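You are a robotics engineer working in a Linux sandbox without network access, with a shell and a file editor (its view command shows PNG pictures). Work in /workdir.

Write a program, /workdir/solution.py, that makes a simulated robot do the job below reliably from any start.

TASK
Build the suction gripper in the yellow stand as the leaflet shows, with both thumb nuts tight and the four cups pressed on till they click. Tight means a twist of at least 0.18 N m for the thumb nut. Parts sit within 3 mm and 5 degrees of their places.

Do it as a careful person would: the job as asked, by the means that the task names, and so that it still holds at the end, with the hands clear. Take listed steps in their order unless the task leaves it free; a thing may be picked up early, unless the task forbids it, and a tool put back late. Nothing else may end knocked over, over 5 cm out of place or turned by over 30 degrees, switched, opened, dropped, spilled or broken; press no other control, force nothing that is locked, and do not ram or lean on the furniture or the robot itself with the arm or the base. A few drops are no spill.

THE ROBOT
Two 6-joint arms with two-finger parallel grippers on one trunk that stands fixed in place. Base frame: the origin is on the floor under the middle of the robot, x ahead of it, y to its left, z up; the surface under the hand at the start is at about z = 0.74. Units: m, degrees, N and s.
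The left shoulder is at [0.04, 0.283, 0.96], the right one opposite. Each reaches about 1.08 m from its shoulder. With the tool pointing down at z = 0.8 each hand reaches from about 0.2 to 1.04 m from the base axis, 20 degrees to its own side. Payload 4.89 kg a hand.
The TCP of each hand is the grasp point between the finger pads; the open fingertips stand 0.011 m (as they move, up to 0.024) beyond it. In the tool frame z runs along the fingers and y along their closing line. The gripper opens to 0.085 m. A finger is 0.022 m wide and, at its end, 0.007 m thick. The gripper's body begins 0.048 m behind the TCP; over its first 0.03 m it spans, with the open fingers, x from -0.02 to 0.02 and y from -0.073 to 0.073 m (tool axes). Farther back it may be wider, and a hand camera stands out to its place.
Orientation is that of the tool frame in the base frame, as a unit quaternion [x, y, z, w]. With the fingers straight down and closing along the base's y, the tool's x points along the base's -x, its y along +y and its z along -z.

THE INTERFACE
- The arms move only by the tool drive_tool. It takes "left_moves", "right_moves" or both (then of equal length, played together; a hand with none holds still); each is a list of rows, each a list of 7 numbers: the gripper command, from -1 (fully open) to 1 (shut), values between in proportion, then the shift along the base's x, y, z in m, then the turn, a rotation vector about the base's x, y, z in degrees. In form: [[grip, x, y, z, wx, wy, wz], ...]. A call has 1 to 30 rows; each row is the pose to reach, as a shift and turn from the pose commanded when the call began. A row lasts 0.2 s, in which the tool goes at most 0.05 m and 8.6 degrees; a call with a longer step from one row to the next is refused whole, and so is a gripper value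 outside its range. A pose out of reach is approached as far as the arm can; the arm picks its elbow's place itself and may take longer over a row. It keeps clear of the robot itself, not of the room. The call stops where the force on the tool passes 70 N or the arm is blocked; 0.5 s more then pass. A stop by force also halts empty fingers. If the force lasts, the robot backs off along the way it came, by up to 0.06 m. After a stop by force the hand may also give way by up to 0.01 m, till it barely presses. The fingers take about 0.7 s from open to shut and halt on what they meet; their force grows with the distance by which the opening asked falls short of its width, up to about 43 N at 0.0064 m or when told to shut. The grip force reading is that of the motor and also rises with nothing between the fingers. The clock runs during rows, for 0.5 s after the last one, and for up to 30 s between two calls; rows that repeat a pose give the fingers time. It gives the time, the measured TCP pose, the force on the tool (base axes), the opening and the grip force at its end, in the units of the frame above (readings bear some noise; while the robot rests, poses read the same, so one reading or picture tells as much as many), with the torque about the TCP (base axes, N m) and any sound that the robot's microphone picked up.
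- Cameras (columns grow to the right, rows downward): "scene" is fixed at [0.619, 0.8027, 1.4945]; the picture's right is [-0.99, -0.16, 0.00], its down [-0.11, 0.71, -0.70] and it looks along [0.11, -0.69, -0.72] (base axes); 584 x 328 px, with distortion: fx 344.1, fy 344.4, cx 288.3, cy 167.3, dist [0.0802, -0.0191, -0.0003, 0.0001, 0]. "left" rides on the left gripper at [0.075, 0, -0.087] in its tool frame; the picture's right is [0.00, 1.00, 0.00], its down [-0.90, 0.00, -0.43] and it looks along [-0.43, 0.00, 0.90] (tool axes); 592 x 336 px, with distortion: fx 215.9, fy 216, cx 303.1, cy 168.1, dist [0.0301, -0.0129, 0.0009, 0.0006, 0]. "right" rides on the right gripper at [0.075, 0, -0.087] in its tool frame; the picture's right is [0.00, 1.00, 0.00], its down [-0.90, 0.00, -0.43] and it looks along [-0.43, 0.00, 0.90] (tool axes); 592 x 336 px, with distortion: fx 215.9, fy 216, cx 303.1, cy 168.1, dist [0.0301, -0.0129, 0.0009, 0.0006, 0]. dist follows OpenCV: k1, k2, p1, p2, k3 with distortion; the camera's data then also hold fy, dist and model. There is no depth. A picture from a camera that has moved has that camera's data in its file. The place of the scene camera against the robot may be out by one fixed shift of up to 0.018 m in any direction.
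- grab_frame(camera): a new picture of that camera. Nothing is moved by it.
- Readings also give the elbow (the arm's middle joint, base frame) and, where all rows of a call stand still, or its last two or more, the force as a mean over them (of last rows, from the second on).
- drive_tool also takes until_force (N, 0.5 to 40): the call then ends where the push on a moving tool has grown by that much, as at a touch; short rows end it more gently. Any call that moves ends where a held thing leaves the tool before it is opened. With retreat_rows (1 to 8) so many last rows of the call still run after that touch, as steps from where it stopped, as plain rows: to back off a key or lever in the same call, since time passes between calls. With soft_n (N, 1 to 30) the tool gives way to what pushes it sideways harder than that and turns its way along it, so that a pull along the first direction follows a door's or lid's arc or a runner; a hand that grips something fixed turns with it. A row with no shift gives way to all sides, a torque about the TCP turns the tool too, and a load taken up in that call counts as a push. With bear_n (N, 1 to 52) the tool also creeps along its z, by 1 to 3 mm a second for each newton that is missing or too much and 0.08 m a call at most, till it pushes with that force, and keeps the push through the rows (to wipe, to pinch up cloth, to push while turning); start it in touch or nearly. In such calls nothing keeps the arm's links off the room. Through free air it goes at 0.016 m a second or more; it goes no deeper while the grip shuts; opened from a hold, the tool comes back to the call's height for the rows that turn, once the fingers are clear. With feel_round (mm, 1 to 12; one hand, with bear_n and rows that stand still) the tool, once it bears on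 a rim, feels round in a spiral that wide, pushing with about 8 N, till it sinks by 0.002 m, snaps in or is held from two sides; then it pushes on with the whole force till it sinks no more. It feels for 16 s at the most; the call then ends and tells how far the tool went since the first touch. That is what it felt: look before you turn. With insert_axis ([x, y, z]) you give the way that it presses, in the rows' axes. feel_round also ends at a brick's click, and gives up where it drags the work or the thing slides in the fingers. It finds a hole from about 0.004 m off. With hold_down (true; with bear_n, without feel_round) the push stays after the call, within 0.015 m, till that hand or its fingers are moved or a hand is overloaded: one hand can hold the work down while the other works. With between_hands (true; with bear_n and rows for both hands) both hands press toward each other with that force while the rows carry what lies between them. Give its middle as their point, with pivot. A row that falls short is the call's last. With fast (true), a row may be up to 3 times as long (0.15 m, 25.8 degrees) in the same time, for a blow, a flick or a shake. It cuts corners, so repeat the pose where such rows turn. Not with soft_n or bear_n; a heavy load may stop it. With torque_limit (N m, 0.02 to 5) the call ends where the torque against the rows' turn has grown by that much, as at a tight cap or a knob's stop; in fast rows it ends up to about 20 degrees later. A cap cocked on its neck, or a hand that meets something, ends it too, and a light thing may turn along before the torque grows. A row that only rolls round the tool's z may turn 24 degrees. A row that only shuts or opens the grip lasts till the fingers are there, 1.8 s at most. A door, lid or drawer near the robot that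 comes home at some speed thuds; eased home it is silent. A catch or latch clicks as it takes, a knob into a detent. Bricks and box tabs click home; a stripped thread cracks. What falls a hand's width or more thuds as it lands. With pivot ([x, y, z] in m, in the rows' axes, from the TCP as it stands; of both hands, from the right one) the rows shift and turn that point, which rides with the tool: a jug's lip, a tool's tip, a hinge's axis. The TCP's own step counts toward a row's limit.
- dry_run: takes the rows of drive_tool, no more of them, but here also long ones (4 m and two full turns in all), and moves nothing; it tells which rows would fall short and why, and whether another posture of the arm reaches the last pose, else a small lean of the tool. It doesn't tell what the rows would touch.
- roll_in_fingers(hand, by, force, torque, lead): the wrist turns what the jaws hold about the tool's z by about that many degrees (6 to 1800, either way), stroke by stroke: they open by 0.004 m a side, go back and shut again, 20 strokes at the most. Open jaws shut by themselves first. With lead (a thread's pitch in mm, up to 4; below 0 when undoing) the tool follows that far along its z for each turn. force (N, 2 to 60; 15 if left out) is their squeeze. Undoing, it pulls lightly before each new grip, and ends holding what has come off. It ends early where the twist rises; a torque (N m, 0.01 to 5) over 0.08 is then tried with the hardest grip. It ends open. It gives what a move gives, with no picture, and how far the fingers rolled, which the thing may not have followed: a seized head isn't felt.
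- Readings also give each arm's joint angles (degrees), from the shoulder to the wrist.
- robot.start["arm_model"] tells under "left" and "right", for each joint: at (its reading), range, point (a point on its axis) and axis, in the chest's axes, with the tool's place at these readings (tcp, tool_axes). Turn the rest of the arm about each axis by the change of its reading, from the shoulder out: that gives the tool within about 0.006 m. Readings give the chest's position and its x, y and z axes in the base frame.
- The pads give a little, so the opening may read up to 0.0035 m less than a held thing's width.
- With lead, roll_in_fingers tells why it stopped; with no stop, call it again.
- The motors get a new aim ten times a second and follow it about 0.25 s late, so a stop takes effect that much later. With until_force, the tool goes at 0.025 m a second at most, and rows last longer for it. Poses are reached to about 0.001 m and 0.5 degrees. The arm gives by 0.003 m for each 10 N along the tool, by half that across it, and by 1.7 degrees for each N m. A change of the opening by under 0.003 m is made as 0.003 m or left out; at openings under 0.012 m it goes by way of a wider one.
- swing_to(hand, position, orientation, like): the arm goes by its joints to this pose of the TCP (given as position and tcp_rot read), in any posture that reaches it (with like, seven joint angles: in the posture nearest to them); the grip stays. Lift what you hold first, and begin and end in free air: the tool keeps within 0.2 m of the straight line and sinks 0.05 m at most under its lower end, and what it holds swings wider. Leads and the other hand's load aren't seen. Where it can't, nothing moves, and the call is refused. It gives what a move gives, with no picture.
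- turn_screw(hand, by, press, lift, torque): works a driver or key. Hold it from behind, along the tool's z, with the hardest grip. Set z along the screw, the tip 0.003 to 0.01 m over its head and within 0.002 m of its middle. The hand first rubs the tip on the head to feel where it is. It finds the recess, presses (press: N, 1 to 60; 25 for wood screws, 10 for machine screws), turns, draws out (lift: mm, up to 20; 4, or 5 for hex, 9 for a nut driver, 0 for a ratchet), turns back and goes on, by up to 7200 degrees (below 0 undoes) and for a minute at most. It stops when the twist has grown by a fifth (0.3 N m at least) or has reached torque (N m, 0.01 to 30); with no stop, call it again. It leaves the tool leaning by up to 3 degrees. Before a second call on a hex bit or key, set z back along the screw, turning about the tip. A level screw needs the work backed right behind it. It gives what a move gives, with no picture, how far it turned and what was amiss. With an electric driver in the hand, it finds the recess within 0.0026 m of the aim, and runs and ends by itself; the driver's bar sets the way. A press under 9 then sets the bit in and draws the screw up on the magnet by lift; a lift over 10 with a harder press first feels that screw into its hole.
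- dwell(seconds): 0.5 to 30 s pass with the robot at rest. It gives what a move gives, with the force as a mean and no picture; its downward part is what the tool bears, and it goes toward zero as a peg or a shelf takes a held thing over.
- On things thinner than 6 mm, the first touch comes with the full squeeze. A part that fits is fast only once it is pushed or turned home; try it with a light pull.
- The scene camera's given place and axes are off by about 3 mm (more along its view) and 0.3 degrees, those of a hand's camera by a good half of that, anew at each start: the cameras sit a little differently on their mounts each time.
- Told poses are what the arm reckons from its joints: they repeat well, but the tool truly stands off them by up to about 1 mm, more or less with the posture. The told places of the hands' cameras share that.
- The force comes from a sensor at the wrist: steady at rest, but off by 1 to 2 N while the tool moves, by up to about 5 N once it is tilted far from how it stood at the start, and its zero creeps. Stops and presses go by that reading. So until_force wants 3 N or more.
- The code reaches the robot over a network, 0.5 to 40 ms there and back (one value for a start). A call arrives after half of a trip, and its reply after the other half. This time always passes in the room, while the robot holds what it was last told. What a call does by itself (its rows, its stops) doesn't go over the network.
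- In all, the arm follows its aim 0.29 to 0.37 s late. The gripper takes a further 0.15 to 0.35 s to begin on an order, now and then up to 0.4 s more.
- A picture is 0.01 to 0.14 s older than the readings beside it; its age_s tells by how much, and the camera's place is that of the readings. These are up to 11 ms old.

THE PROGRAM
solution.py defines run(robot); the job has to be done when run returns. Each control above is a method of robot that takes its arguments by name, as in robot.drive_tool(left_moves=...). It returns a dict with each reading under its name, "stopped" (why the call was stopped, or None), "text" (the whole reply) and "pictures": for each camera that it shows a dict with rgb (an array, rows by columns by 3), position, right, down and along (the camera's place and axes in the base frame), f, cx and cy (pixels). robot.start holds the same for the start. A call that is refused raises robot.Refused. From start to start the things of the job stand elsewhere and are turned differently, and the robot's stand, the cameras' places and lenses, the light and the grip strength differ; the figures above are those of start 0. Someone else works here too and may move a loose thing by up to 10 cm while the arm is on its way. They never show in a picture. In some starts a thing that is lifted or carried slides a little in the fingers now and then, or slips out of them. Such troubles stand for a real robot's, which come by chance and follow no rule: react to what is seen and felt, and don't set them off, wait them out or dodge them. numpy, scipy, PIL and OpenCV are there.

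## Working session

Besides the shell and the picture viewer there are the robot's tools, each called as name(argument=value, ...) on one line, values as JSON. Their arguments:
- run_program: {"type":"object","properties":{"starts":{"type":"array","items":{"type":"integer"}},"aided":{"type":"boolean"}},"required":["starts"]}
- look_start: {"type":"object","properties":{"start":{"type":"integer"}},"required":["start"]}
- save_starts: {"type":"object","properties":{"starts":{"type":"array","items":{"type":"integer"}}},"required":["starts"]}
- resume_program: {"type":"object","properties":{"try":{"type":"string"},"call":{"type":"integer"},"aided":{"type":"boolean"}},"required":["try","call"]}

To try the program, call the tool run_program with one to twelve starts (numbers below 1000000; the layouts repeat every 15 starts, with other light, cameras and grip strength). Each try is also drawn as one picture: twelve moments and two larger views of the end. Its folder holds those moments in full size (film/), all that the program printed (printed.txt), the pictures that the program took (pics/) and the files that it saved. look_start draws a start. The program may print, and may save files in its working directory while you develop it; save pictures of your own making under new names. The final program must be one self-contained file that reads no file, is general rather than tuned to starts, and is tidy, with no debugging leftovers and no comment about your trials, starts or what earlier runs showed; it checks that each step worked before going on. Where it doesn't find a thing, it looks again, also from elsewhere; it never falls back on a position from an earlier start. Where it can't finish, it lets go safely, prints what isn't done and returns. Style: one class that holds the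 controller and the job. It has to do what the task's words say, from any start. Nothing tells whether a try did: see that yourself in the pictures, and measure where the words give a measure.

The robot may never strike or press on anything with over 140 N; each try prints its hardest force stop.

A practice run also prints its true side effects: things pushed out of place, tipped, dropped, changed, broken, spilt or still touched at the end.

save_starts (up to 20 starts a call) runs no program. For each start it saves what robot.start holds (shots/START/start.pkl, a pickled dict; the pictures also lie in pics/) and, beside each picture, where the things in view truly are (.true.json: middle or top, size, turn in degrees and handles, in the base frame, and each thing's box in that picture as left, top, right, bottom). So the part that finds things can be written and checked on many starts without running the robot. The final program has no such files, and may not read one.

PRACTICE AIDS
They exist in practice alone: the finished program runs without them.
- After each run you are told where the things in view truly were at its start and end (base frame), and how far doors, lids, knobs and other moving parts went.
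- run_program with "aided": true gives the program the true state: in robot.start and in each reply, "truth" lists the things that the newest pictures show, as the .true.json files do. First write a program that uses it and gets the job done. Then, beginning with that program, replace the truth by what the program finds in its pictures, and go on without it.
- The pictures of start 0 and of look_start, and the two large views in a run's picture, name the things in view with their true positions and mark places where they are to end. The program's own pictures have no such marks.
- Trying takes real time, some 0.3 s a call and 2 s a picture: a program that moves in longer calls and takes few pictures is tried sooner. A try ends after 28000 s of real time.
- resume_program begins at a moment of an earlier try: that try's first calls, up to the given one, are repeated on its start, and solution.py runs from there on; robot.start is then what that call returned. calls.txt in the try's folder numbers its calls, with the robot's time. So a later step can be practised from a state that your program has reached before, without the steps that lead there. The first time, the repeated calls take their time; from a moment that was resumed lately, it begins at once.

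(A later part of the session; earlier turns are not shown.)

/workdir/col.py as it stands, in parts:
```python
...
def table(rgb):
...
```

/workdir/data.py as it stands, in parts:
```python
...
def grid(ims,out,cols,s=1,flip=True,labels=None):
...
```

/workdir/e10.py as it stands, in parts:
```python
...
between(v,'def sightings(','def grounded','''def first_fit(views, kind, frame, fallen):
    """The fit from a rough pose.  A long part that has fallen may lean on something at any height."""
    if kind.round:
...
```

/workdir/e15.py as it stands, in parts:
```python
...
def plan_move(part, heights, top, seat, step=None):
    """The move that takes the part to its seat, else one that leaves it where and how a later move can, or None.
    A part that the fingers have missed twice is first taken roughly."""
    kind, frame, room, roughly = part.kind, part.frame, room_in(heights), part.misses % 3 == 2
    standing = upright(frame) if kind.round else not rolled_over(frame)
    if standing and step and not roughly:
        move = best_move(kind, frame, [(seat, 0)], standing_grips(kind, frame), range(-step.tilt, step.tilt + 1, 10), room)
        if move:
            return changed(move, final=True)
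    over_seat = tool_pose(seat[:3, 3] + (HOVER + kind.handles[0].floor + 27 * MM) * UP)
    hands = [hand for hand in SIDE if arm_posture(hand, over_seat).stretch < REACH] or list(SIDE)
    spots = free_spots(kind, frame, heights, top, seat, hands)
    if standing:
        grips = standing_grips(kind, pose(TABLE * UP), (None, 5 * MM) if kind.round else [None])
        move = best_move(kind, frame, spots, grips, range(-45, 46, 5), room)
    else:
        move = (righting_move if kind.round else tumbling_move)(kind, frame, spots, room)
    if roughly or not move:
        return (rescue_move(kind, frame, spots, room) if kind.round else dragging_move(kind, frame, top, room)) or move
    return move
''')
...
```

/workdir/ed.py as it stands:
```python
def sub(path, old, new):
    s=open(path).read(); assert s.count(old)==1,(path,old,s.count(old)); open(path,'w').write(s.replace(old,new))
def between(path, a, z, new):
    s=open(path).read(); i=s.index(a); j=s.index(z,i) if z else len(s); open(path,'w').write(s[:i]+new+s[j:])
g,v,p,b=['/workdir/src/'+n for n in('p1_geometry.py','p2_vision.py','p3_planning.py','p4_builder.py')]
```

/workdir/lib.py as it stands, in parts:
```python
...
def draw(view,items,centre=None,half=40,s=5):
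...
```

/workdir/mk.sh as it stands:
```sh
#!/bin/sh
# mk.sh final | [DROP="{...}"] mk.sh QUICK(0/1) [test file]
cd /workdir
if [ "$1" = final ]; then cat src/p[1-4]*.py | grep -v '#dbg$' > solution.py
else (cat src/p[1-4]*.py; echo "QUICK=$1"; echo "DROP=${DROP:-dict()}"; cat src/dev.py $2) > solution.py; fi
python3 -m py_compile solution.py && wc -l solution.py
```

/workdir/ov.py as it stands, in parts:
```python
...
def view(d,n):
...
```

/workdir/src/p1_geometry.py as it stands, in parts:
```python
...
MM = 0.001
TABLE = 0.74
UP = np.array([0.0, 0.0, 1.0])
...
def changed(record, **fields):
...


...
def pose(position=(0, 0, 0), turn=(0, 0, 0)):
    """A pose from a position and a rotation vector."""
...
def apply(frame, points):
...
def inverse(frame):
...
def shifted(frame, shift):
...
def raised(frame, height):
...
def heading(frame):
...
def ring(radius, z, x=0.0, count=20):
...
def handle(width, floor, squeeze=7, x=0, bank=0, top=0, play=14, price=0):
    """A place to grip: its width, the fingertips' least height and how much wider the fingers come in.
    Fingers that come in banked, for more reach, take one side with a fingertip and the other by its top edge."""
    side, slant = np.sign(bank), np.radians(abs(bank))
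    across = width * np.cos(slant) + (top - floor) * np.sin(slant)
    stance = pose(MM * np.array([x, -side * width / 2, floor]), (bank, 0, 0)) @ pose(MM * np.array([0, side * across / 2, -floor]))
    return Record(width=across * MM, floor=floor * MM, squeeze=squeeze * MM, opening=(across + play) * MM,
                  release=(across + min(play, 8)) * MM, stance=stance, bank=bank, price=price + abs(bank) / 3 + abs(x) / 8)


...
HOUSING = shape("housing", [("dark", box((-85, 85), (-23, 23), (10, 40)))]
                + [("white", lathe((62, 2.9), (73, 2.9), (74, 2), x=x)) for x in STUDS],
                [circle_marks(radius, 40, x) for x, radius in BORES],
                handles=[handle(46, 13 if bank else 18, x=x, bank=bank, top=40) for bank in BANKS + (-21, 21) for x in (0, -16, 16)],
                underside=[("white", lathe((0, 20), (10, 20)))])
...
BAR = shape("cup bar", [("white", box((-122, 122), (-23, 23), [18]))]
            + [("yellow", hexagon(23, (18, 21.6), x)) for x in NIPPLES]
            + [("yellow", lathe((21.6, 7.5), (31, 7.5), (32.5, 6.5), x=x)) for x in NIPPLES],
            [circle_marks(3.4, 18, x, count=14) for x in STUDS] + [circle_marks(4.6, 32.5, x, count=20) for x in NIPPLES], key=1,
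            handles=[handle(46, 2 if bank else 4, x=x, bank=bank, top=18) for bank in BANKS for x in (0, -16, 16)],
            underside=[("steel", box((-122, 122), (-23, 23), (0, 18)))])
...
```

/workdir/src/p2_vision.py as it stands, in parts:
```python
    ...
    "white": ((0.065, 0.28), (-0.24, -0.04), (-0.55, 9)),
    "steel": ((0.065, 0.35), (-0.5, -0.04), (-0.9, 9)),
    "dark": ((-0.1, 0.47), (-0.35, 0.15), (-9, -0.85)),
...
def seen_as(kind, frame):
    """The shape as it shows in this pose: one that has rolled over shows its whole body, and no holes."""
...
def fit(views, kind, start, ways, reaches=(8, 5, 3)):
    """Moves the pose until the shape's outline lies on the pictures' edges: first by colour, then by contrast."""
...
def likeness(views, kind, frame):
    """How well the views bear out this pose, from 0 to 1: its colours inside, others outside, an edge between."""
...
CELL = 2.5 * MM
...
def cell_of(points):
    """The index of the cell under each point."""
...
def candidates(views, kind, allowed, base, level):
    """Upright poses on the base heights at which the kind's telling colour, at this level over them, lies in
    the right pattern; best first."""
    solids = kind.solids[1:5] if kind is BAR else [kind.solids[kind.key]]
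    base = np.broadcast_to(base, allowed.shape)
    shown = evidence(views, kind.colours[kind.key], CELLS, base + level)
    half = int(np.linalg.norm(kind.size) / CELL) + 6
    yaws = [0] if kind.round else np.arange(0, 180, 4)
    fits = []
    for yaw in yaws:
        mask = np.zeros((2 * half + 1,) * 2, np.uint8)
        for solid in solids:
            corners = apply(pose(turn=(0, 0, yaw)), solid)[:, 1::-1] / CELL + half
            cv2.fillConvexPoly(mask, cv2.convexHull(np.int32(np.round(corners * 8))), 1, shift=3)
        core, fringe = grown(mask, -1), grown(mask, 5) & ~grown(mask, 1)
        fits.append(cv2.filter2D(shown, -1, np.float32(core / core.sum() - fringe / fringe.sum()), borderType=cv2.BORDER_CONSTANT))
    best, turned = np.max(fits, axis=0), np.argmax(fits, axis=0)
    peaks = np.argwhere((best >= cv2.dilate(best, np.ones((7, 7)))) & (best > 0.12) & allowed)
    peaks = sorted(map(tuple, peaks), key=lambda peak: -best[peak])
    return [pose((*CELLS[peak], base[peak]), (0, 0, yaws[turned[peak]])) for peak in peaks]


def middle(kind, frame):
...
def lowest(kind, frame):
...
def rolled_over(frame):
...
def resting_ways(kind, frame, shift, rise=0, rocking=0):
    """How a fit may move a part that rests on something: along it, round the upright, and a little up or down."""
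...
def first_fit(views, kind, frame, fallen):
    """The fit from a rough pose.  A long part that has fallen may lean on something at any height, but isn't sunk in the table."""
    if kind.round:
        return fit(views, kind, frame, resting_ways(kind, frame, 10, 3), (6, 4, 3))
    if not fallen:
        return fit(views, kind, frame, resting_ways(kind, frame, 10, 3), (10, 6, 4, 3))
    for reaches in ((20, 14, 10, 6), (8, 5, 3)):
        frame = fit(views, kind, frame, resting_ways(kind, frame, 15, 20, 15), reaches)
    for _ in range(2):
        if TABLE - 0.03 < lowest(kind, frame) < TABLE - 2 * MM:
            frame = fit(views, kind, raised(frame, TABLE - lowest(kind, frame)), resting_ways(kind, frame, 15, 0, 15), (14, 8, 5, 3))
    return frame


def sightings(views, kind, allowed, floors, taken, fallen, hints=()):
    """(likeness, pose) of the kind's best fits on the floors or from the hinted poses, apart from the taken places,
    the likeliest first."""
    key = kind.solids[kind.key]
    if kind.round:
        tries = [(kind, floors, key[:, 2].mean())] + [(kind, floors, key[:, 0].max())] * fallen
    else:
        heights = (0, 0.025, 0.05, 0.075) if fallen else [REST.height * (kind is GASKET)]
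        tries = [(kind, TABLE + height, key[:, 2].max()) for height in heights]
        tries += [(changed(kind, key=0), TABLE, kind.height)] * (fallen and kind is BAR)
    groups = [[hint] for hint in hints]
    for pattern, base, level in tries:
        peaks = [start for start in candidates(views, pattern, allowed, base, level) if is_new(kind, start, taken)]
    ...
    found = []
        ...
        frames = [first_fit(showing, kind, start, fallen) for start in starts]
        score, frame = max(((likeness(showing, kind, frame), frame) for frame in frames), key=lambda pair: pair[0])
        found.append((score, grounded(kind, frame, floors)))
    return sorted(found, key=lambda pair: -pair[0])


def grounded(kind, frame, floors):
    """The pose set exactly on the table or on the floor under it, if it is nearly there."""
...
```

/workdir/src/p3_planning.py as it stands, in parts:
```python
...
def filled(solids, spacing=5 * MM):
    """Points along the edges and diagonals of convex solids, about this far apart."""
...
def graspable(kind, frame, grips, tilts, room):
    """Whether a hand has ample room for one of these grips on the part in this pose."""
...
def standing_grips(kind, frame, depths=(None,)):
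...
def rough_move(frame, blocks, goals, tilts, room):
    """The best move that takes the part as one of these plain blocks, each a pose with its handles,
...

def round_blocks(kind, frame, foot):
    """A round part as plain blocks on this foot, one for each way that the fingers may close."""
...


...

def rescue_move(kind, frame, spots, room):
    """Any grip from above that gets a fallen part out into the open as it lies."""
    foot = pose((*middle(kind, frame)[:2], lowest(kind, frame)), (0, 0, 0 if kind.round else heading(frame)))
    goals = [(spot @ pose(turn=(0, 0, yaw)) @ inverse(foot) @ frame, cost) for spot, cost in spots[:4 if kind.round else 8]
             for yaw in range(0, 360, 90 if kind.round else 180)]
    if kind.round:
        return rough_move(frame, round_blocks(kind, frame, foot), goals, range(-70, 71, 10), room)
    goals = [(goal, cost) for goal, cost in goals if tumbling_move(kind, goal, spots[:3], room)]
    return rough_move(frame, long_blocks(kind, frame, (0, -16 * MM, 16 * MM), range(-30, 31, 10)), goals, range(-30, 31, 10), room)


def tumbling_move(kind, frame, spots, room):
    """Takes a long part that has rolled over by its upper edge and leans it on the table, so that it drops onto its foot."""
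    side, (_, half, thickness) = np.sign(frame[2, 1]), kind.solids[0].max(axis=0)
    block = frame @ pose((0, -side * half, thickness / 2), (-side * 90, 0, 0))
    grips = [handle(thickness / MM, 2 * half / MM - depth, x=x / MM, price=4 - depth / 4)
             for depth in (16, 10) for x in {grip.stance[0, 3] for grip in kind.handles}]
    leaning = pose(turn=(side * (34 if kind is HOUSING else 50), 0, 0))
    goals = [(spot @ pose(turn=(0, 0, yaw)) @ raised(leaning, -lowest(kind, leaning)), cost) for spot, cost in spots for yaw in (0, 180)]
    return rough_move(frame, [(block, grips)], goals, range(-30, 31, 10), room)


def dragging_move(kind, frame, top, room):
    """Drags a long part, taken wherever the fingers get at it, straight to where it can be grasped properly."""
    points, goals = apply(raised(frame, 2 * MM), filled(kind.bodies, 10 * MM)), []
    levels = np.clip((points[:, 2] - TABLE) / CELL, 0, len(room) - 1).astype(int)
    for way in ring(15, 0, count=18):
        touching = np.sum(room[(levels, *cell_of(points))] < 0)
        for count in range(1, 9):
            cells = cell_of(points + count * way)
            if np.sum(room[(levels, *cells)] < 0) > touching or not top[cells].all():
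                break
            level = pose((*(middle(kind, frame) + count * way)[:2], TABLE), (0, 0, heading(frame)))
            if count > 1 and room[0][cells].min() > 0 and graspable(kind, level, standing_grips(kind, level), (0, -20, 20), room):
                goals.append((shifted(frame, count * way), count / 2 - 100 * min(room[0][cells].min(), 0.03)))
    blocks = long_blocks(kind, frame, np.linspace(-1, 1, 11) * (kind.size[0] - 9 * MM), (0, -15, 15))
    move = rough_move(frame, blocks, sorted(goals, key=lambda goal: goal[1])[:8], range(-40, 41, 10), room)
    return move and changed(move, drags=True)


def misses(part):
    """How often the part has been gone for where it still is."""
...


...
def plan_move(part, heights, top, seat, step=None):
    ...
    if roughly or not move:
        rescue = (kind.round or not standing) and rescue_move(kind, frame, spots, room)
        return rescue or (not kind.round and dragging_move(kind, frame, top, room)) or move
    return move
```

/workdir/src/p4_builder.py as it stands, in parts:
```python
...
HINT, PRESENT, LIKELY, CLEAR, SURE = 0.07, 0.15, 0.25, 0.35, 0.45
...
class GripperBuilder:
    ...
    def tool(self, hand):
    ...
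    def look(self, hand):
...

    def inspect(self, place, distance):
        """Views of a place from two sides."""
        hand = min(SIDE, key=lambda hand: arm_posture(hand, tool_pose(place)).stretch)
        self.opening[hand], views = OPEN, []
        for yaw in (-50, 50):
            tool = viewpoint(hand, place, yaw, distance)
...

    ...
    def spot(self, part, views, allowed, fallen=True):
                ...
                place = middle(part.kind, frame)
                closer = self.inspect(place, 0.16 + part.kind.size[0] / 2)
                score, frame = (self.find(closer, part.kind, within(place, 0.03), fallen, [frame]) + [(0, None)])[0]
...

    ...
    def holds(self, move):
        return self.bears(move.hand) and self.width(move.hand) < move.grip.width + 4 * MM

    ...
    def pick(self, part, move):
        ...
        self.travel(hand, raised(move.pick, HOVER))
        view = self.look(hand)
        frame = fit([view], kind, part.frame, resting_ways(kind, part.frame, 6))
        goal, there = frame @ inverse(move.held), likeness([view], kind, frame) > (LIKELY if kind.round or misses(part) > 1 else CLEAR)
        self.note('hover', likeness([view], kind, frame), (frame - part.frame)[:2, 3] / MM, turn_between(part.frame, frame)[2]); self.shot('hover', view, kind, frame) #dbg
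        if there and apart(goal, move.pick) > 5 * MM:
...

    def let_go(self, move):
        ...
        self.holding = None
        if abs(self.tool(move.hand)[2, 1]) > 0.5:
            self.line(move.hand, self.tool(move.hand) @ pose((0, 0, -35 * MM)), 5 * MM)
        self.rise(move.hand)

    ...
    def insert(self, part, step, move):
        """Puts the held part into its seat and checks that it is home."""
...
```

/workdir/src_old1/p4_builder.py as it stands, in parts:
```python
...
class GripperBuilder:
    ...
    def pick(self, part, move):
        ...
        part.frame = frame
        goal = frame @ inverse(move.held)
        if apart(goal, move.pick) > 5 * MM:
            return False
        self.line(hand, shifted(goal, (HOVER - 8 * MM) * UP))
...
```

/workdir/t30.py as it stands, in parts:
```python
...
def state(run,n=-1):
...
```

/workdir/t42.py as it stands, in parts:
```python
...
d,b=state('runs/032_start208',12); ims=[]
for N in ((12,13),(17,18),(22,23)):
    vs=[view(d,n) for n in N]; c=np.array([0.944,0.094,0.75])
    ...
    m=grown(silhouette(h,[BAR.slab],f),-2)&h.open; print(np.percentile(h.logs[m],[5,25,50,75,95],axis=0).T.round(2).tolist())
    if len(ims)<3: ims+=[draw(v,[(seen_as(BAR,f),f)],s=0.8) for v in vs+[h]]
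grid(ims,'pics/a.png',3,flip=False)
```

View /workdir/pics/a.png

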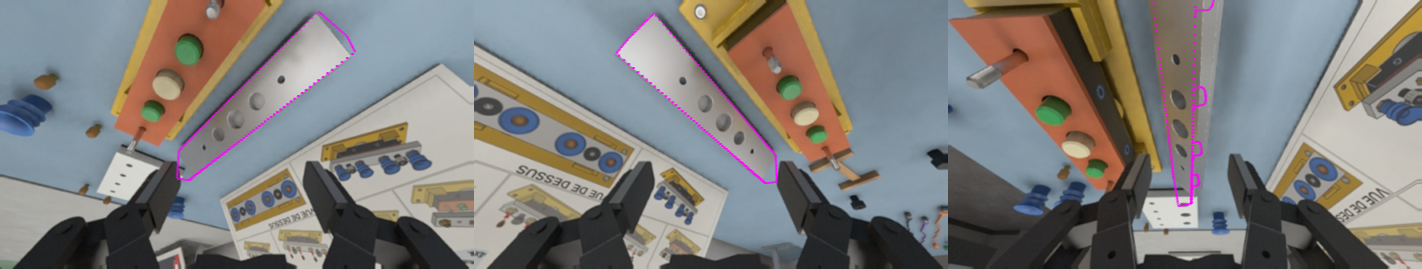

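```bash
cd /workdir; cat > /tmp/e.py <<'E'
import sys; sys.path.insert(0,'/workdir')
from ed import *
sub(v,'''    for _ in range(2):
        if TABLE - 0.03 < lowest(kind, frame) < TABLE - 2 * MM:
            frame = fit(views, kind, raised(frame, TABLE - lowest(kind, frame)), resting_ways(kind, frame, 15, 0, 15), (14, 8, 5, 3))
''','')
sub(v,"at any height, but isn't sunk in the table.","at any height.")
sub(v,'"steel": ((0.065, 0.35), (-0.5, -0.04), (-0.9, 9))','"steel": ((0.065, 0.38), (-0.6, -0.04), (-0.9, 9))')
E
python3 /tmp/e.py; ./mk.sh 1; sed -i 's/for N in ((12,13),(17,18),(22,23)):/for N in ((12,13,14),(17,18,19),(22,23,24)):/; s/for v in vs+\[h\]/for v in vs/; /percentile/d' t42.py; python3 t42.py
```

```text
1524 solution.py
(12, 13, 14) 0.6 [0.938 0.095 0.757] [ 0.17 -0.01 -0.99] [ 0.04  1.   -0.  ] 0.74
 hover 0.364937906661329
(17, 18, 19) 0.59 [0.938 0.095 0.757] [ 0.17 -0.01 -0.99] [ 0.04  1.   -0.  ] 0.74
 hover 0.3556152067356527
(22, 23, 24) 0.58 [0.935 0.095 0.757] [-0.17  0.01 -0.99] [0.04 1.   0.  ] 0.74
 hover 0.33115963652462704
```

View /workdir/pics/a.png

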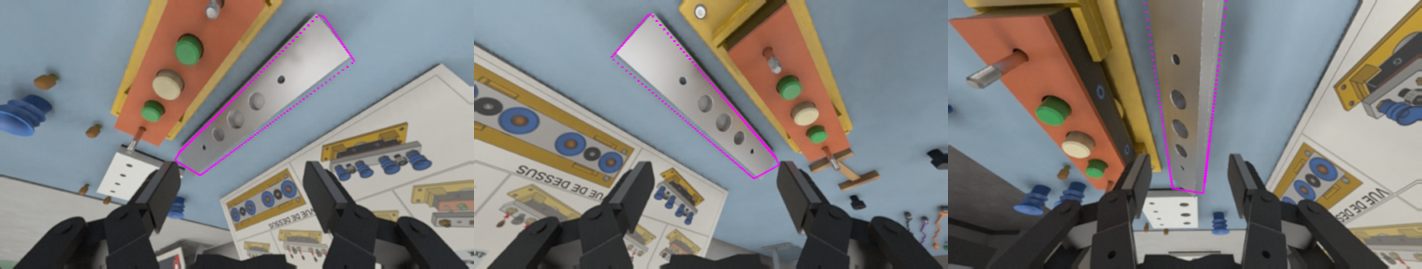

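```bash
cd /workdir; cat > t43.py <<'E'
from t30 import *
d,b=state('runs/032_start208',12); vs=[view(d,n) for n in (12,13,14)]
show=lambda t,f: print(t,[round(float(likeness([v],BAR,f)),2) for v in vs],middle(BAR,f).round(3),f[:3,2].round(2),round(lowest(BAR,f),3))
for r in (136,150,165):
    f=pose((0.94,0.095,0.757),(0,0,88))@pose(turn=(r,0,0))@pose((0,0,-BAR.height/2)); f=raised(f,TABLE-lowest(BAR,f))
    g=fit(vs,BAR,f,resting_ways(BAR,f,10)); show(r,g); g2=fit(vs,BAR,g,resting_ways(BAR,f,15,20,15)); show('  ',g2)
    if r==136: ims=[draw(v,[(seen_as(BAR,g),g)],s=0.8) for v in vs]
grid(ims,'pics/a.png',3,flip=False)
E
python3 t43.py
```

```text
136 [0.25, 0.3, 0.24] [0.939 0.095 0.757] [ 0.69 -0.03 -0.72] 0.74
   [0.5, 0.59, 0.46] [0.94  0.095 0.755] [ 0.61 -0.03 -0.79] 0.738
150 [0.37, 0.42, 0.36] [0.938 0.095 0.757] [ 0.5  -0.02 -0.87] 0.74
   [0.49, 0.58, 0.46] [0.94  0.095 0.755] [ 0.61 -0.03 -0.79] 0.738
165 [0.46, 0.31, 0.05] [0.935 0.095 0.757] [ 0.26 -0.01 -0.97] 0.74
   [0.63, 0.65, 0.54] [0.938 0.095 0.748] [ 0.17 -0.01 -0.99] 0.731
```

View /workdir/pics/a.png

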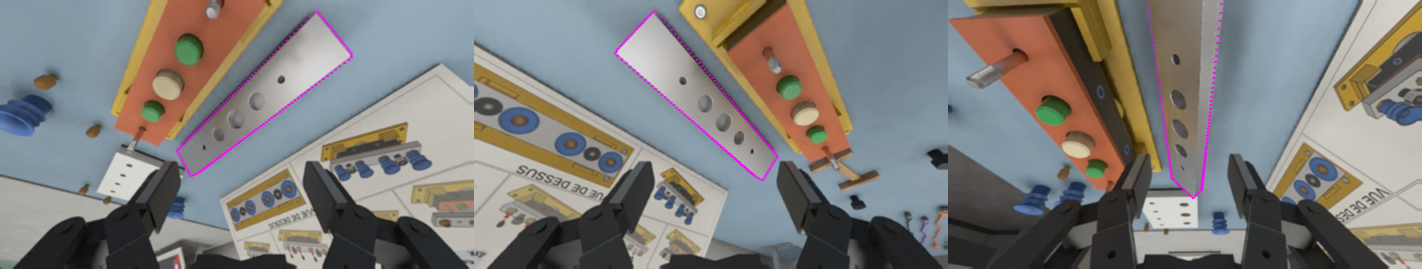

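```bash
cd /workdir; cat > /tmp/e.py <<'E'
import sys; sys.path.insert(0,'/workdir')
from ed import *
between(p,"def round_blocks(","def misses(",'''def rescue_move(kind, frame, spots, room):
    """Any grip from above that gets a round part out into the open as it lies."""
    foot = pose((*middle(kind, frame)[:2], lowest(kind, frame)))
    least, blocks = (kind.handles[0].width - kind.handles[0].squeeze) / MM, []
    for yaw in range(0, 180, 15):
        block = foot @ pose(turn=(0, 0, yaw))
        _, half, top = np.abs(apply(inverse(block) @ frame, np.vstack(kind.solids))).max(axis=0) / MM
        askew = abs(np.sin(2 * np.arccos(np.clip(frame[:3, 2] @ block[:3, 1], -1, 1))))
        blocks.append((block, [handle(2 * half, share * top, 2 * half - 0.6 * least, x, play=play,
                                      price=10 * share + abs(x) / 4 + 5 * askew + (14 - play) / 4)
                               for share in (0.15, 0.4, 0.65) for x in (0, -5, 5, -9, 9) for play in (14, 6)]))
    goals = [(spot @ pose(turn=(0, 0, yaw)) @ inverse(foot) @ frame, cost) for spot, cost in spots[:4] for yaw in range(0, 360, 90)]
    return rough_move(frame, blocks, goals, range(-70, 71, 10), room)


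def tumbling_move(kind, frame, spots, room):
    """Takes a long part that has rolled over by its upper edge, else by its back, and leans it on the table so that it
    drops onto its foot, or at least off its back.  Fingers that come in askew roll it square as they shut."""
    side, (_, half, thickness) = np.sign(frame[2, 1]), kind.solids[0].max(axis=0)
    centre = pose(thickness / 2 * UP)
    by_edge, by_back = (90, thickness, 2 * half, 34 if kind is HOUSING else 50), (180, 2 * half, thickness, 150)
    for (turn, width, tall, slope), askew in product((by_edge, by_back), (0, -15, 15, -30, 30)):
        square = frame @ centre @ pose(turn=(askew, 0, 0)) @ inverse(centre)
        square = raised(square, lowest(kind, frame) - lowest(kind, square))
        block = square @ centre @ pose(turn=(-side * turn, 0, 0)) @ pose(-tall / 2 * UP)
        play = 14 + tall / MM * abs(np.sin(np.radians(askew)))
        grips = [handle(width / MM, tall / MM - depth, x=x / MM, play=play, price=8 - depth / 3)
                 for depth in (24, 16, 10) for x in {grip.stance[0, 3] for grip in kind.handles}]
        leaning = pose(turn=(side * slope, 0, 0))
        goals = [(spot @ pose(turn=(0, 0, yaw)) @ raised(leaning, -lowest(kind, leaning)), cost) for spot, cost in spots for yaw in (0, 180)]
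        move = block[2, 2] > 0.5 and rough_move(square, [(block, grips)], goals, range(-30, 31, 10), room)
        if move:
            return changed(move, held=inverse(move.pick) @ frame)
    return None


def dragging_move(kind, frame, top, room):
    """Drags a long part, taken wherever the fingers get at it, straight to where it can be grasped properly."""
    points, goals, blocks = apply(raised(frame, 2 * MM), filled(kind.bodies, 10 * MM)), [], []
    levels = np.clip((points[:, 2] - TABLE) / CELL, 0, len(room) - 1).astype(int)
    for way in ring(15, 0, count=18):
        touching = np.sum(room[(levels, *cell_of(points))] < 0)
        for count in range(1, 9):
            cells = cell_of(points + count * way)
            if np.sum(room[(levels, *cells)] < 0) > touching or not top[cells].all():
                break
            level = pose((*(middle(kind, frame) + count * way)[:2], TABLE), (0, 0, heading(frame)))
            if count > 1 and room[0][cells].min() > 0 and graspable(kind, level, standing_grips(kind, level), (0, -20, 20), room):
                goals.append((shifted(frame, count * way), count / 2 - 100 * min(room[0][cells].min(), 0.03)))
    for x, bank in product(np.linspace(-1, 1, 11) * (kind.size[0] - 9 * MM), (0, -15, 15)):
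        section = apply(frame, kind.slab * (0, 1, 1) + (x, 0, 0))
        block = pose(section.mean(axis=0), (0, 0, heading(frame))) @ pose(turn=(bank, 0, 0))
        width, height = np.ptp(section @ block[:3, 1:3], axis=0)
        block = block @ pose(-height / 2 * UP)
        height = height if rolled_over(frame) else np.ptp(kind.slab[:, 2]) * frame[2, 2]
        grips = [handle(width / MM, share * height / MM, kind.handles[0].squeeze / MM, play=play, price=5 * share + (14 - play + abs(bank)) / 4)
                 for share in (0, 0.3, 0.6) for play in (14, 6)]
        blocks.append((raised(block, max(TABLE - block[2, 3], 0)), grips))
    move = rough_move(frame, blocks, sorted(goals, key=lambda goal: goal[1])[:8], range(-40, 41, 10), room)
    return move and changed(move, drags=True)


''')
sub(p,"""        rescue = (kind.round or not standing) and rescue_move(kind, frame, spots, room)
        return rescue or (not kind.round and dragging_move(kind, frame, top, room)) or move
""","""        return (rescue_move(kind, frame, spots, room) if kind.round else dragging_move(kind, frame, top, room)) or move
""")
sub(g,"release=(across + min(play, 8)) * MM, stance=stance, bank=bank, price=price + abs(bank) / 3 + abs(x) / 8)",
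      "release=(across + min(play, 8)) * MM, widest=(across + max(play - 10, 4)) * MM,\n                  stance=stance, bank=bank, price=price + abs(bank) / 3 + abs(x) / 8)")
sub(b,"self.width(move.hand) < move.grip.width + 4 * MM","self.width(move.hand) < move.grip.widest")
sub(b,"pose((0, 0, -35 * MM)), 5 * MM)","pose((0, 0, -40 * MM)), 5 * MM)")
sub(b,"        if abs(self.tool(move.hand)[2, 1]) > 0.5:","        if abs(self.tool(move.hand)[2, 1]) > 0.4:")
sub(b,"""        view = self.look(hand)
        frame = view.tool @ part.held
""","""        if move.rough:
            return move.put
        view = self.look(hand)
        frame = view.tool @ part.held
""")
sub(b,'''    def inspect(self, place, distance):
        """Views of a place from two sides."""''','''    def inspect(self, place, distance, yaws=(-50, 50)):
        """Views of a place from several sides."""''')
sub(b,"for yaw in (-50, 50):","for yaw in yaws:")
sub(b,"closer = self.inspect(place, 0.16 + part.kind.size[0] / 2)","closer = self.inspect(place, 0.16 + part.kind.size[0] / 2, (-85, 0, 85) if fallen and not part.kind.round else (-50, 50))")
sub(v,"""        score, frame = max(((likeness(showing, kind, frame), frame) for frame in frames), key=lambda pair: pair[0])
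""","""        scores = [likeness(showing, kind, frame) * np.interp(lowest(kind, frame) - TABLE, (-18 * MM, -3 * MM), (0, 1)) for frame in frames]
""")
sub(v,"found.append((score, grounded(kind, frame, floors)))","found.append((max(scores), grounded(kind, frames[np.argmax(scores)], floors)))")
E
python3 /tmp/e.py; ./mk.sh 1; python3 t42.py;  python3 t41.py runs/030_start208 "cup bar" 0.975,0.088,0.758;  python3 res.py runs/030_start208 458 f; DROP="{'stop':'thumb nut'}" ./mk.sh 1 tests/resume.py
```

```text
1520 solution.py
(12, 13, 14) 0.51 [0.94  0.095 0.757] [ 0.61 -0.03 -0.79] [ 0.04  1.   -0.  ] 0.74
 hover 0.2905972740857215
(17, 18, 19) 0.47 [0.94  0.095 0.757] [ 0.61 -0.03 -0.79] [ 0.04  1.   -0.  ] 0.74
 hover 0.2755398992061999
(22, 23, 24) 0.54 [0.94  0.095 0.757] [ 0.56 -0.03 -0.83] [ 0.04  1.   -0.  ] 0.74
 hover 0.28338597531909593
0.6386426464527097 [0.975 0.088 0.758] [-0.69  0.01 -0.72] [ 0.02  1.   -0.01]
0.3481171131134033 ('left', True, False, np.float64(15.1), array([ 9.6800e-01,  7.2000e-02,  7.8600e-01, -9.1002e+01,  5.5700e-01,
        3.1218e+01]), array([  0.742,   0.196,   0.781,  88.998,   0.   , -40.   ]), np.float64(0.018000000000000002))
[('cup bar', True)] 458.1
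1536 solution.py
```

```bash
cd /workdir; cat > /tmp/e.py <<'E'
import sys; sys.path.insert(0,'/workdir')
from ed import *
sub(b,"""        goal, there = frame @ inverse(move.held), likeness([view], kind, frame) > (LIKELY if kind.round or misses(part) > 1 else CLEAR)
""","""        goal = frame @ inverse(move.held)
        there = likeness([view], kind, frame) > (LIKELY if kind.round or move.rough or misses(part) > 1 else CLEAR)
""")
E
python3 /tmp/e.py; DROP="{'stop':'thumb nut'}" ./mk.sh 1 tests/resume.py
```

```text
1537 solution.py
```

resume_program(try="030_start208", call=232)

```text
start 208: the program ran to its end; ended at 555 s after 43 calls; force stops 0; side effects: none; picture: runs/033_start208/film.png
truly, at the start (base frame, m): ejector housing middle [0.701, 0.261, 0.777], turned 97.0 degrees; ejector cartridge middle [1.002, -0.273, 0.759], turned 1.0 degrees; ejector cartridge middle [0.948, -0.286, 0.759], turned 62.0 degrees; silencer middle [0.73, 0.066, 0.759], turned 125.0 degrees; gasket middle [0.845, 0.346, 0.756], turned -78.0 degrees; cup bar middle [0.961, 0.07, 0.756], turned -101.0 degrees; bronze strainer middle [0.747, -0.005, 0.75], turned 153.0 degrees; bronze strainer middle [0.799, -0.059, 0.75], turned 123.0 degrees; bronze strainer middle [0.813, -0.268, 0.75], turned 7.0 degrees; bronze strainer middle [0.861, -0.293, 0.75], turned 110.0 degrees; thumb nut middle [0.717, 0.387, 0.753], turned -86.0 degrees; thumb nut middle [0.854, 0.486, 0.753], turned 123.0 degrees; bellows cup middle [0.671, 0.115, 0.76], turned -132.0 degrees; bellows cup middle [0.664, -0.071, 0.76], turned 90.0 degrees; bellows cup middle [0.734, -0.063, 0.76], turned 64.0 degrees; bellows cup middle [0.994, -0.21, 0.76], turned -79.0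 degrees
truly, at the end (base frame, m): ejector housing middle [0.85, 0.11, 0.789], turned 90.0 degrees; gasket middle [0.85, 0.111, 0.794], turned -90.0 degrees; cup bar middle [0.85, 0.111, 0.812], turned 90.0 degrees; bronze strainer middle [0.747, -0.005, 0.75], turned 153.0 degrees; bronze strainer middle [0.799, -0.059, 0.75], turned 123.0 degrees; bronze strainer middle [0.813, -0.268, 0.75], turned 7.0 degrees; bronze strainer middle [0.861, -0.293, 0.75], turned 110.0 degrees; thumb nut middle [0.717, 0.387, 0.753], turned -86.0 degrees; thumb nut middle [0.854, 0.486, 0.753], turned 123.0 degrees; bellows cup middle [0.671, 0.115, 0.76], turned -132.0 degrees; bellows cup middle [0.664, -0.071, 0.76], turned 90.0 degrees; bellows cup middle [0.734, -0.063, 0.76], turned 64.0 degrees; bellows cup middle [0.994, -0.21, 0.76], turned -79.0 degrees; orange plug middle [0.695, 0.702, 0.747], turned 171.0 degrees; gasket rest middle [0.844, 0.346, 0.747], turned -78.0 degrees; black plug middle [0.765, 0.697, 0.747], turned 171.0 degrees
Stopped: dev stop
Not done: 2 x thumb nut
Not done: 4 x strainer
Not done: 4 x cup
```

```bash
cd /workdir; grep -v found runs/033_start208/log.txt | cut -c1-130 | head -36
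```

```text
  458 PLAN cup bar rough left 15.1 (0.968 0.072 0.786 -91 1_31)>(0.742 0.196 0.781 89 0_-40)
  464 hover 0.59 [0.0 4.9] 0.30
  471 grip 17.9 21.3 [0.3 -0.0 3.2]
  471 held 0.13 [-0.0 -0.1 2.6]
  483 put down [0.2 0.2 4.6]
  489 SEARCH cup bar [0.767 0.180 0.740]
  516 spotted cup bar 0.57 [0.752 0.185 0.756] 0.00
  516 PLAN cup bar final left 17.9 (0.752 0.185 0.766 -91 0_0)>(0.850 0.111 0.822 -91 0_0)
  532 sight 0.69 [-0.1 0.5 0.0] [0.0 0.0 0.3]
  534 hover 0.55 [0.3 -0.9] -0.08
  539 grip 46 21.3 [-0.2 0.0 0.5]
  539 held 0.49 [0.3 0.0 0.5]
  542 in hand 0.46 [0.2 0.8 0.6] [0.4 -0.0 -0.4]
  548 pressed [0.2 0.4 0.8] (0.00 -0.50 -1.80) True
  551 sits 0.59 [-0.1 -0.2 0.1]
```

```bash
cd /workdir; ls runs | tail -3; rm -rf src_old4; cp -r src src_old4; DROP="{'gasket':0.7,'cup bar':1,'housing':0.6,'tumble':0.7,'stop':'thumb nut'}" ./mk.sh 1
```

```text
031_start212
032_start208
033_start208
1521 solution.py
```

run_program(starts=[216,217,218,219,220,221])

```text
start 216: the program ran to its end; ended at 454 s after 261 calls; force stops 0; side effects: none; picture: runs/034_start216/film.png
truly, at the start (base frame, m): ejector housing middle [0.949, 0.35, 0.777], turned 83.0 degrees; ejector cartridge middle [0.975, -0.262, 0.759], turned 69.0 degrees; ejector cartridge middle [0.747, -0.049, 0.759], turned 168.0 degrees; silencer middle [0.707, -0.196, 0.759], turned 105.0 degrees; gasket middle [0.755, 0.23, 0.756], turned -75.0 degrees; cup bar middle [0.68, 0.001, 0.756], turned -90.0 degrees; bronze strainer middle [0.683, -0.319, 0.75], turned -107.0 degrees; bronze strainer middle [0.86, 0.05, 0.758], turned -11.0 degrees; bronze strainer middle [0.786, -0.257, 0.75], turned 110.0 degrees; bronze strainer middle [0.766, -0.34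, 0.75], turned -32.0 degrees; thumb nut middle [0.71, 0.358, 0.753], turned 13.0 degrees; thumb nut middle [1.007, 0.146, 0.753], turned 54.0 degrees; bellows cup middle [0.76, 0.102, 0.76], turned -75.0 degrees; bellows cup middle [0.85, -0.409, 0.76], turned -147.0 degrees; bellows cup middle [0.943, 0.064, 0.76], turned 146.0 degrees; bellows cup middle [0.946, -0.11, 0.76], turned 58.0 degrees
truly, at the end (base frame, m): ejector housing middle [0.85, 0.009, 0.789], turned 90.0 degrees; gasket middle [0.85, 0.009, 0.794], turned -90.0 degrees; cup bar middle [0.851, 0.009, 0.812], turned -90.0 degrees; bronze strainer middle [0.683, -0.319, 0.75], turned -107.0 degrees; bronze strainer middle [0.84, 0.143, 0.746], turned 120.0 degrees; bronze strainer middle [0.786, -0.257, 0.75], turned 110.0 degrees; bronze strainer middle [0.766, -0.34, 0.75], turned -32.0 degrees; thumb nut middle [1.007, 0.146, 0.753], turned 54.0 degrees; bellows cup middle [0.696, 0.111, 0.756], turned -89.0 degrees; bellows cup middle [0.85, -0.409, 0.76], turned -147.0 degrees; bellows cup middle [0.943, 0.064, 0.76], turned 146.0 degrees; bellows cup middle [0.946, -0.11, 0.76], turned 58.0 degrees; gasket rest middle [0.753, 0.231, 0.747], turned -74.0 degrees
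Stopped: dev stop
Not done: 2 x thumb nut
Not done: 4 x strainer
Not done: 4 x cup

start 217: the program ran to its end; ended at 261 s after 150 calls; force stops 0; side effects: none; picture: runs/034_start217/film.png
truly, at the start (base frame, m): ejector housing middle [0.96, 0.266, 0.777], turned 88.0 degrees; ejector cartridge middle [0.72, -0.098, 0.759], turned 84.0 degrees; ejector cartridge middle [0.781, 0.091, 0.759], turned 54.0 degrees; silencer middle [0.944, 0.112, 0.759], turned -15.0 degrees; gasket middle [0.851, 0.438, 0.756], turned -70.0 degrees; cup bar middle [0.72, 0.153, 0.756], turned 92.0 degrees; bronze strainer middle [0.773, 0.133, 0.75], turned 40.0 degrees; bronze strainer middle [0.831, 0.191, 0.758], turned -92.0 degrees; bronze strainer middle [1.049, -0.155, 0.75], turned -105.0 degrees; bronze strainer middle [0.801, -0.006, 0.75], turned -99.0 degrees; thumb nut middle [0.748, 0.544, 0.753], turned -121.0 degrees; thumb nut middle [0.699, 0.343, 0.753], turned 108.0 degrees; bellows cup middle [0.728, -0.046, 0.76], turned -66.0 degrees; bellows cup middle [0.856, -0.253, 0.76], turned 16.0 degrees; bellows cup middle [0.94, 0.05, 0.76], turned 146.0 degrees; bellows cup middle [0.751, -0.183, 0.76], turned 163.0 degrees
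truly, at the end (base frame, m): ejector housing middle [0.85, 0.159, 0.789], turned 90.0 degrees; ejector cartridge middle [0.72, -0.098, 0.759], turned 84.0 degrees; ejector cartridge middle [0.781, 0.091, 0.759], turned 54.0 degrees; silencer middle [1.163, -0.152, 0.75], turned -176.0 degrees; gasket middle [0.85, 0.437, 0.756], turned -69.0 degrees; cup bar middle [0.72, 0.153, 0.756], turned 92.0 degrees; bronze strainer middle [0.773, 0.133, 0.75], turned 40.0 degrees; bronze strainer middle [0.78, 0.36, 0.75], turned -17.0 degrees; bronze strainer middle [1.039, -0.208, 0.747], turned 166.0 degrees; bronze strainer middle [0.801, -0.006, 0.75], turned -99.0 degrees; thumb nut middle [0.748, 0.544, 0.753], turned -121.0 degrees; thumb nut middle [0.699, 0.343, 0.753], turned 108.0 degrees; bellows cup middle [0.728, -0.046, 0.76], turned -66.0 degrees; bellows cup middle [0.856, -0.253, 0.76], turned 16.0 degrees; bellows cup middle [0.94, 0.05, 0.76], turned 146.0 degrees; bellows cup middle [0.751, -0.183, 0.76], turned 163.0 degrees
Stopped: the hand can't get at the silencer
Not done: 1 x silencer
Not done: 2 x cartridge
Not done: 1 x gasket
Not done: 1 x cup bar
Not done: 2 x thumb nut
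Not done: 4 x strainer
Not done: 4 x cup

start 218: the program ran to its end; ended at 1408 s after 654 calls; force stops 0; side effects: none; picture: runs/034_start218/film.png
truly, at the start (base frame, m): ejector housing middle [0.911, 0.271, 0.777], turned -103.0 degrees; ejector cartridge middle [0.661, 0.016, 0.759], turned -67.0 degrees; ejector cartridge middle [0.812, -0.286, 0.759], turned 4.0 degrees; silencer middle [0.849, -0.15, 0.759], turned -153.0 degrees; gasket middle [0.815, 0.275, 0.756], turned -90.0 degrees; cup bar middle [0.71, 0.184, 0.756], turned -104.0 degrees; bronze strainer middle [0.944, -0.055, 0.75], turned 125.0 degrees; bronze strainer middle [0.966, 0.142, 0.75], turned 156.0 degrees; bronze strainer middle [0.992, -0.311, 0.75], turned 37.0 degrees; bronze strainer middle [0.829, -0.032, 0.758], turned -41.0 degrees; thumb nut middle [0.707, 0.396, 0.753], turned -6.0 degrees; thumb nut middle [1.006, 0.267, 0.753], turned -125.0 degrees; bellows cup middle [0.652, -0.258, 0.76], turned -47.0 degrees; bellows cup middle [0.782, -0.16, 0.76], turned -83.0 degrees; bellows cup middle [0.779, -0.379, 0.76], turned -170.0 degrees; bellows cup middle [0.759, -0.27, 0.76], turned 67.0 degrees
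truly, at the end (base frame, m): ejector housing middle [0.85, 0.01, 0.789], turned 90.0 degrees; gasket middle [0.85, 0.01, 0.794], turned -90.0 degrees; cup bar middle [0.85, 0.011, 0.812], turned -90.0 degrees; bronze strainer middle [0.944, -0.055, 0.75], turned 125.0 degrees; bronze strainer middle [1.0, 0.147, 0.75], turned 40.0 degrees; bronze strainer middle [0.992, -0.311, 0.75], turned 37.0 degrees; bronze strainer middle [0.71, -0.19, 0.75], turned -87.0 degrees; thumb nut middle [0.707, 0.396, 0.753], turned -6.0 degrees; thumb nut middle [1.006, 0.267, 0.753], turned -125.0 degrees; bellows cup middle [0.652, -0.258, 0.76], turned -47.0 degrees; bellows cup middle [0.782, -0.16, 0.76], turned -83.0 degrees; bellows cup middle [0.779, -0.379, 0.76], turned -170.0 degrees; bellows cup middle [0.759, -0.27, 0.76], turned 67.0 degrees; orange plug middle [0.695, 0.603, 0.747], turned 171.0 degrees; green plug middle [0.66, 0.673, 0.747], turned 171.0 degrees; black plug middle [0.765, 0.598, 0.747], turned 171.0 degrees
Stopped: dev stop
Not done: 2 x thumb nut
Not done: 4 x strainer
Not done: 4 x cup

start 219: the program ran to its end; ended at 368 s after 199 calls; force stops 0; side effects: none; picture: runs/034_start219/film.png
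truly, at the start (base frame, m): ejector housing middle [0.998, 0.337, 0.777], turned -166.0 degrees; ejector cartridge middle [0.97, -0.099, 0.759], turned -154.0 degrees; ejector cartridge middle [0.731, -0.132, 0.759], turned -20.0 degrees; silencer middle [0.786, -0.302, 0.759], turned -110.0 degrees; gasket middle [0.844, 0.297, 0.756], turned -78.0 degrees; cup bar middle [0.668, 0.022, 0.756], turned -94.0 degrees; bronze strainer middle [0.774, 0.014, 0.75], turned -146.0 degrees; bronze strainer middle [0.874, -0.394, 0.75], turned 131.0 degrees; bronze strainer middle [0.993, -0.32, 0.75], turned -87.0 degrees; bronze strainer middle [0.784, -0.151, 0.75], turned 151.0 degrees; thumb nut middle [0.687, 0.244, 0.753], turned -171.0 degrees; thumb nut middle [0.681, 0.198, 0.753], turned -6.0 degrees; bellows cup middle [0.914, -0.127, 0.76], turned 29.0 degrees; bellows cup middle [0.731, -0.224, 0.76], turned -10.0 degrees; bellows cup middle [0.947, -0.022, 0.76], turned 77.0 degrees; bellows cup middle [0.707, -0.293, 0.76], turned 23.0 degrees
truly, at the end (base frame, m): ejector housing middle [0.85, 0.01, 0.789], turned 90.0 degrees; ejector cartridge middle [0.849, 0.044, 0.787], turned -93.0 degrees; ejector cartridge middle [0.85, -0.023, 0.787], turned 56.0 degrees; silencer middle [0.85, 0.01, 0.787], turned -92.0 degrees; gasket middle [0.85, 0.011, 0.794], turned -90.0 degrees; cup bar middle [0.85, 0.011, 0.812], turned -90.0 degrees; bronze strainer middle [0.765, 0.007, 0.746], turned 120.0 degrees; bronze strainer middle [0.874, -0.394, 0.75], turned 131.0 degrees; bronze strainer middle [0.993, -0.32, 0.75], turned -87.0 degrees; bronze strainer middle [0.784, -0.151, 0.75], turned 151.0 degrees; thumb nut middle [0.687, 0.244, 0.753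], turned -171.0 degrees; thumb nut middle [0.681, 0.198, 0.753], turned -6.0 degrees; bellows cup middle [0.914, -0.127, 0.76], turned 29.0 degrees; bellows cup middle [0.731, -0.224, 0.76], turned -10.0 degrees; bellows cup middle [0.947, -0.022, 0.76], turned 77.0 degrees; bellows cup middle [0.707, -0.293, 0.76], turned 23.0 degrees
Stopped: dev stop
Not done: 2 x thumb nut
Not done: 4 x strainer
Not done: 4 x cup

start 220: the program ran to its end; ended at 434 s after 237 calls; force stops 0; side effects: none; picture: runs/034_start220/film.png
truly, at the start (base frame, m): ejector housing middle [0.927, 0.457, 0.777], turned -87.0 degrees; ejector cartridge middle [0.737, -0.083, 0.759], turned 76.0 degrees; ejector cartridge middle [0.968, 0.234, 0.759], turned -142.0 degrees; silencer middle [0.965, 0.12, 0.759], turned 116.0 degrees; gasket middle [0.758, 0.454, 0.756], turned -112.0 degrees; cup bar middle [0.707, 0.204, 0.756], turned 74.0 degrees; bronze strainer middle [0.769, -0.188, 0.75], turned 11.0 degrees; bronze strainer middle [0.754, -0.156, 0.75], turned 97.0 degrees; bronze strainer middle [0.978, 0.069, 0.75], turned -93.0 degrees; bronze strainer middle [0.666, -0.12, 0.75], turned 127.0 degrees; thumb nut middle [1.056, 0.495, 0.753], turned 139.0 degrees; thumb nut middle [0.783, 0.631, 0.753], turned 77.0 degrees; bellows cup middle [0.665, 0.004, 0.76], turned 99.0 degrees; bellows cup middle [0.663, -0.067, 0.76], turned -52.0 degrees; bellows cup middle [0.758, 0.008, 0.76], turned 136.0 degrees; bellows cup middle [0.791, -0.073, 0.76], turned -75.0 degrees
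truly, at the end (base frame, m): ejector housing middle [0.85, 0.21, 0.789], turned 90.0 degrees; gasket middle [0.851, 0.21, 0.794], turned -90.0 degrees; cup bar middle [0.851, 0.21, 0.812], turned 90.0 degrees; bronze strainer middle [0.769, -0.188, 0.75], turned 11.0 degrees; bronze strainer middle [0.754, -0.156, 0.75], turned 97.0 degrees; bronze strainer middle [0.978, 0.069, 0.75], turned -93.0 degrees; bronze strainer middle [0.666, -0.12, 0.75], turned 127.0 degrees; thumb nut middle [1.056, 0.495, 0.753], turned 139.0 degrees; thumb nut middle [0.783, 0.631, 0.753], turned 77.0 degrees; bellows cup middle [0.665, 0.004, 0.76], turned 99.0 degrees; bellows cup middle [0.663, -0.067, 0.76], turned -52.0 degrees; bellows cup middle [0.758, 0.008, 0.76], turned 136.0 degrees; bellows cup middle [0.791, -0.073, 0.76], turned -75.0 degrees; gasket rest middle [0.758, 0.454, 0.747], turned -112.0 degrees; medium green post middle [0.865, -0.542, 0.782], turned -90.0 degrees; short red post middle [0.865, -0.608, 0.77], turned -90.0 degrees
Stopped: dev stop
Not done: 2 x thumb nut
Not done: 4 x strainer
Not done: 4 x cup

start 221: the program ran to its end; ended at 417 s after 226 calls; force stops 0; side effects: none; picture: runs/034_start221/film.png
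truly, at the start (base frame, m): ejector housing middle [0.97, 0.363, 0.777], turned 38.0 degrees; ejector cartridge middle [0.734, -0.283, 0.759], turned -171.0 degrees; ejector cartridge middle [0.976, -0.18, 0.759], turned -162.0 degrees; silencer middle [1.05, -0.285, 0.759], turned -51.0 degrees; gasket middle [0.822, 0.278, 0.756], turned -103.0 degrees; cup bar middle [0.723, 0.023, 0.756], turned -92.0 degrees; bronze strainer middle [0.663, -0.014, 0.75], turned 54.0 degrees; bronze strainer middle [0.73, -0.225, 0.75], turned 56.0 degrees; bronze strainer middle [0.869, -0.139, 0.75], turned -81.0 degrees; bronze strainer middle [0.655, -0.125, 0.75], turned -80.0 degrees; thumb nut middle [0.9, 0.127, 0.753], turned -140.0 degrees; thumb nut middle [0.701, 0.238, 0.753], turned -43.0 degrees; bellows cup middle [0.637, 0.14, 0.76], turned -103.0 degrees; bellows cup middle [0.805, -0.14, 0.76], turned -143.0 degrees; bellows cup middle [0.666, -0.291, 0.76], turned -147.0 degrees; bellows cup middle [0.956, -0.109, 0.76], turned -49.0 degrees
truly, at the end (base frame, m): ejector housing middle [0.85, 0.01, 0.789], turned -90.0 degrees; gasket middle [0.851, 0.011, 0.794], turned -90.0 degrees; cup bar middle [0.851, 0.011, 0.812], turned -90.0 degrees; bronze strainer middle [0.634, -0.014, 0.747], turned 91.0 degrees; bronze strainer middle [0.73, -0.225, 0.75], turned 56.0 degrees; bronze strainer middle [0.869, -0.139, 0.75], turned -81.0 degrees; bronze strainer middle [0.655, -0.125, 0.75], turned -80.0 degrees; thumb nut middle [0.901, 0.127, 0.753], turned -141.0 degrees; thumb nut middle [0.701, 0.238, 0.753], turned -43.0 degrees; bellows cup middle [0.634, 0.141, 0.76], turned -105.0 degrees; bellows cup middle [0.805, -0.14, 0.76], turned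 -143.0 degrees; bellows cup middle [0.666, -0.291, 0.76], turned -147.0 degrees; bellows cup middle [0.956, -0.109, 0.76], turned -49.0 degrees; gasket rest middle [0.822, 0.279, 0.747], turned -103.0 degrees
Stopped: dev stop
Not done: 2 x thumb nut
Not done: 4 x strainer
Not done: 4 x cup
```

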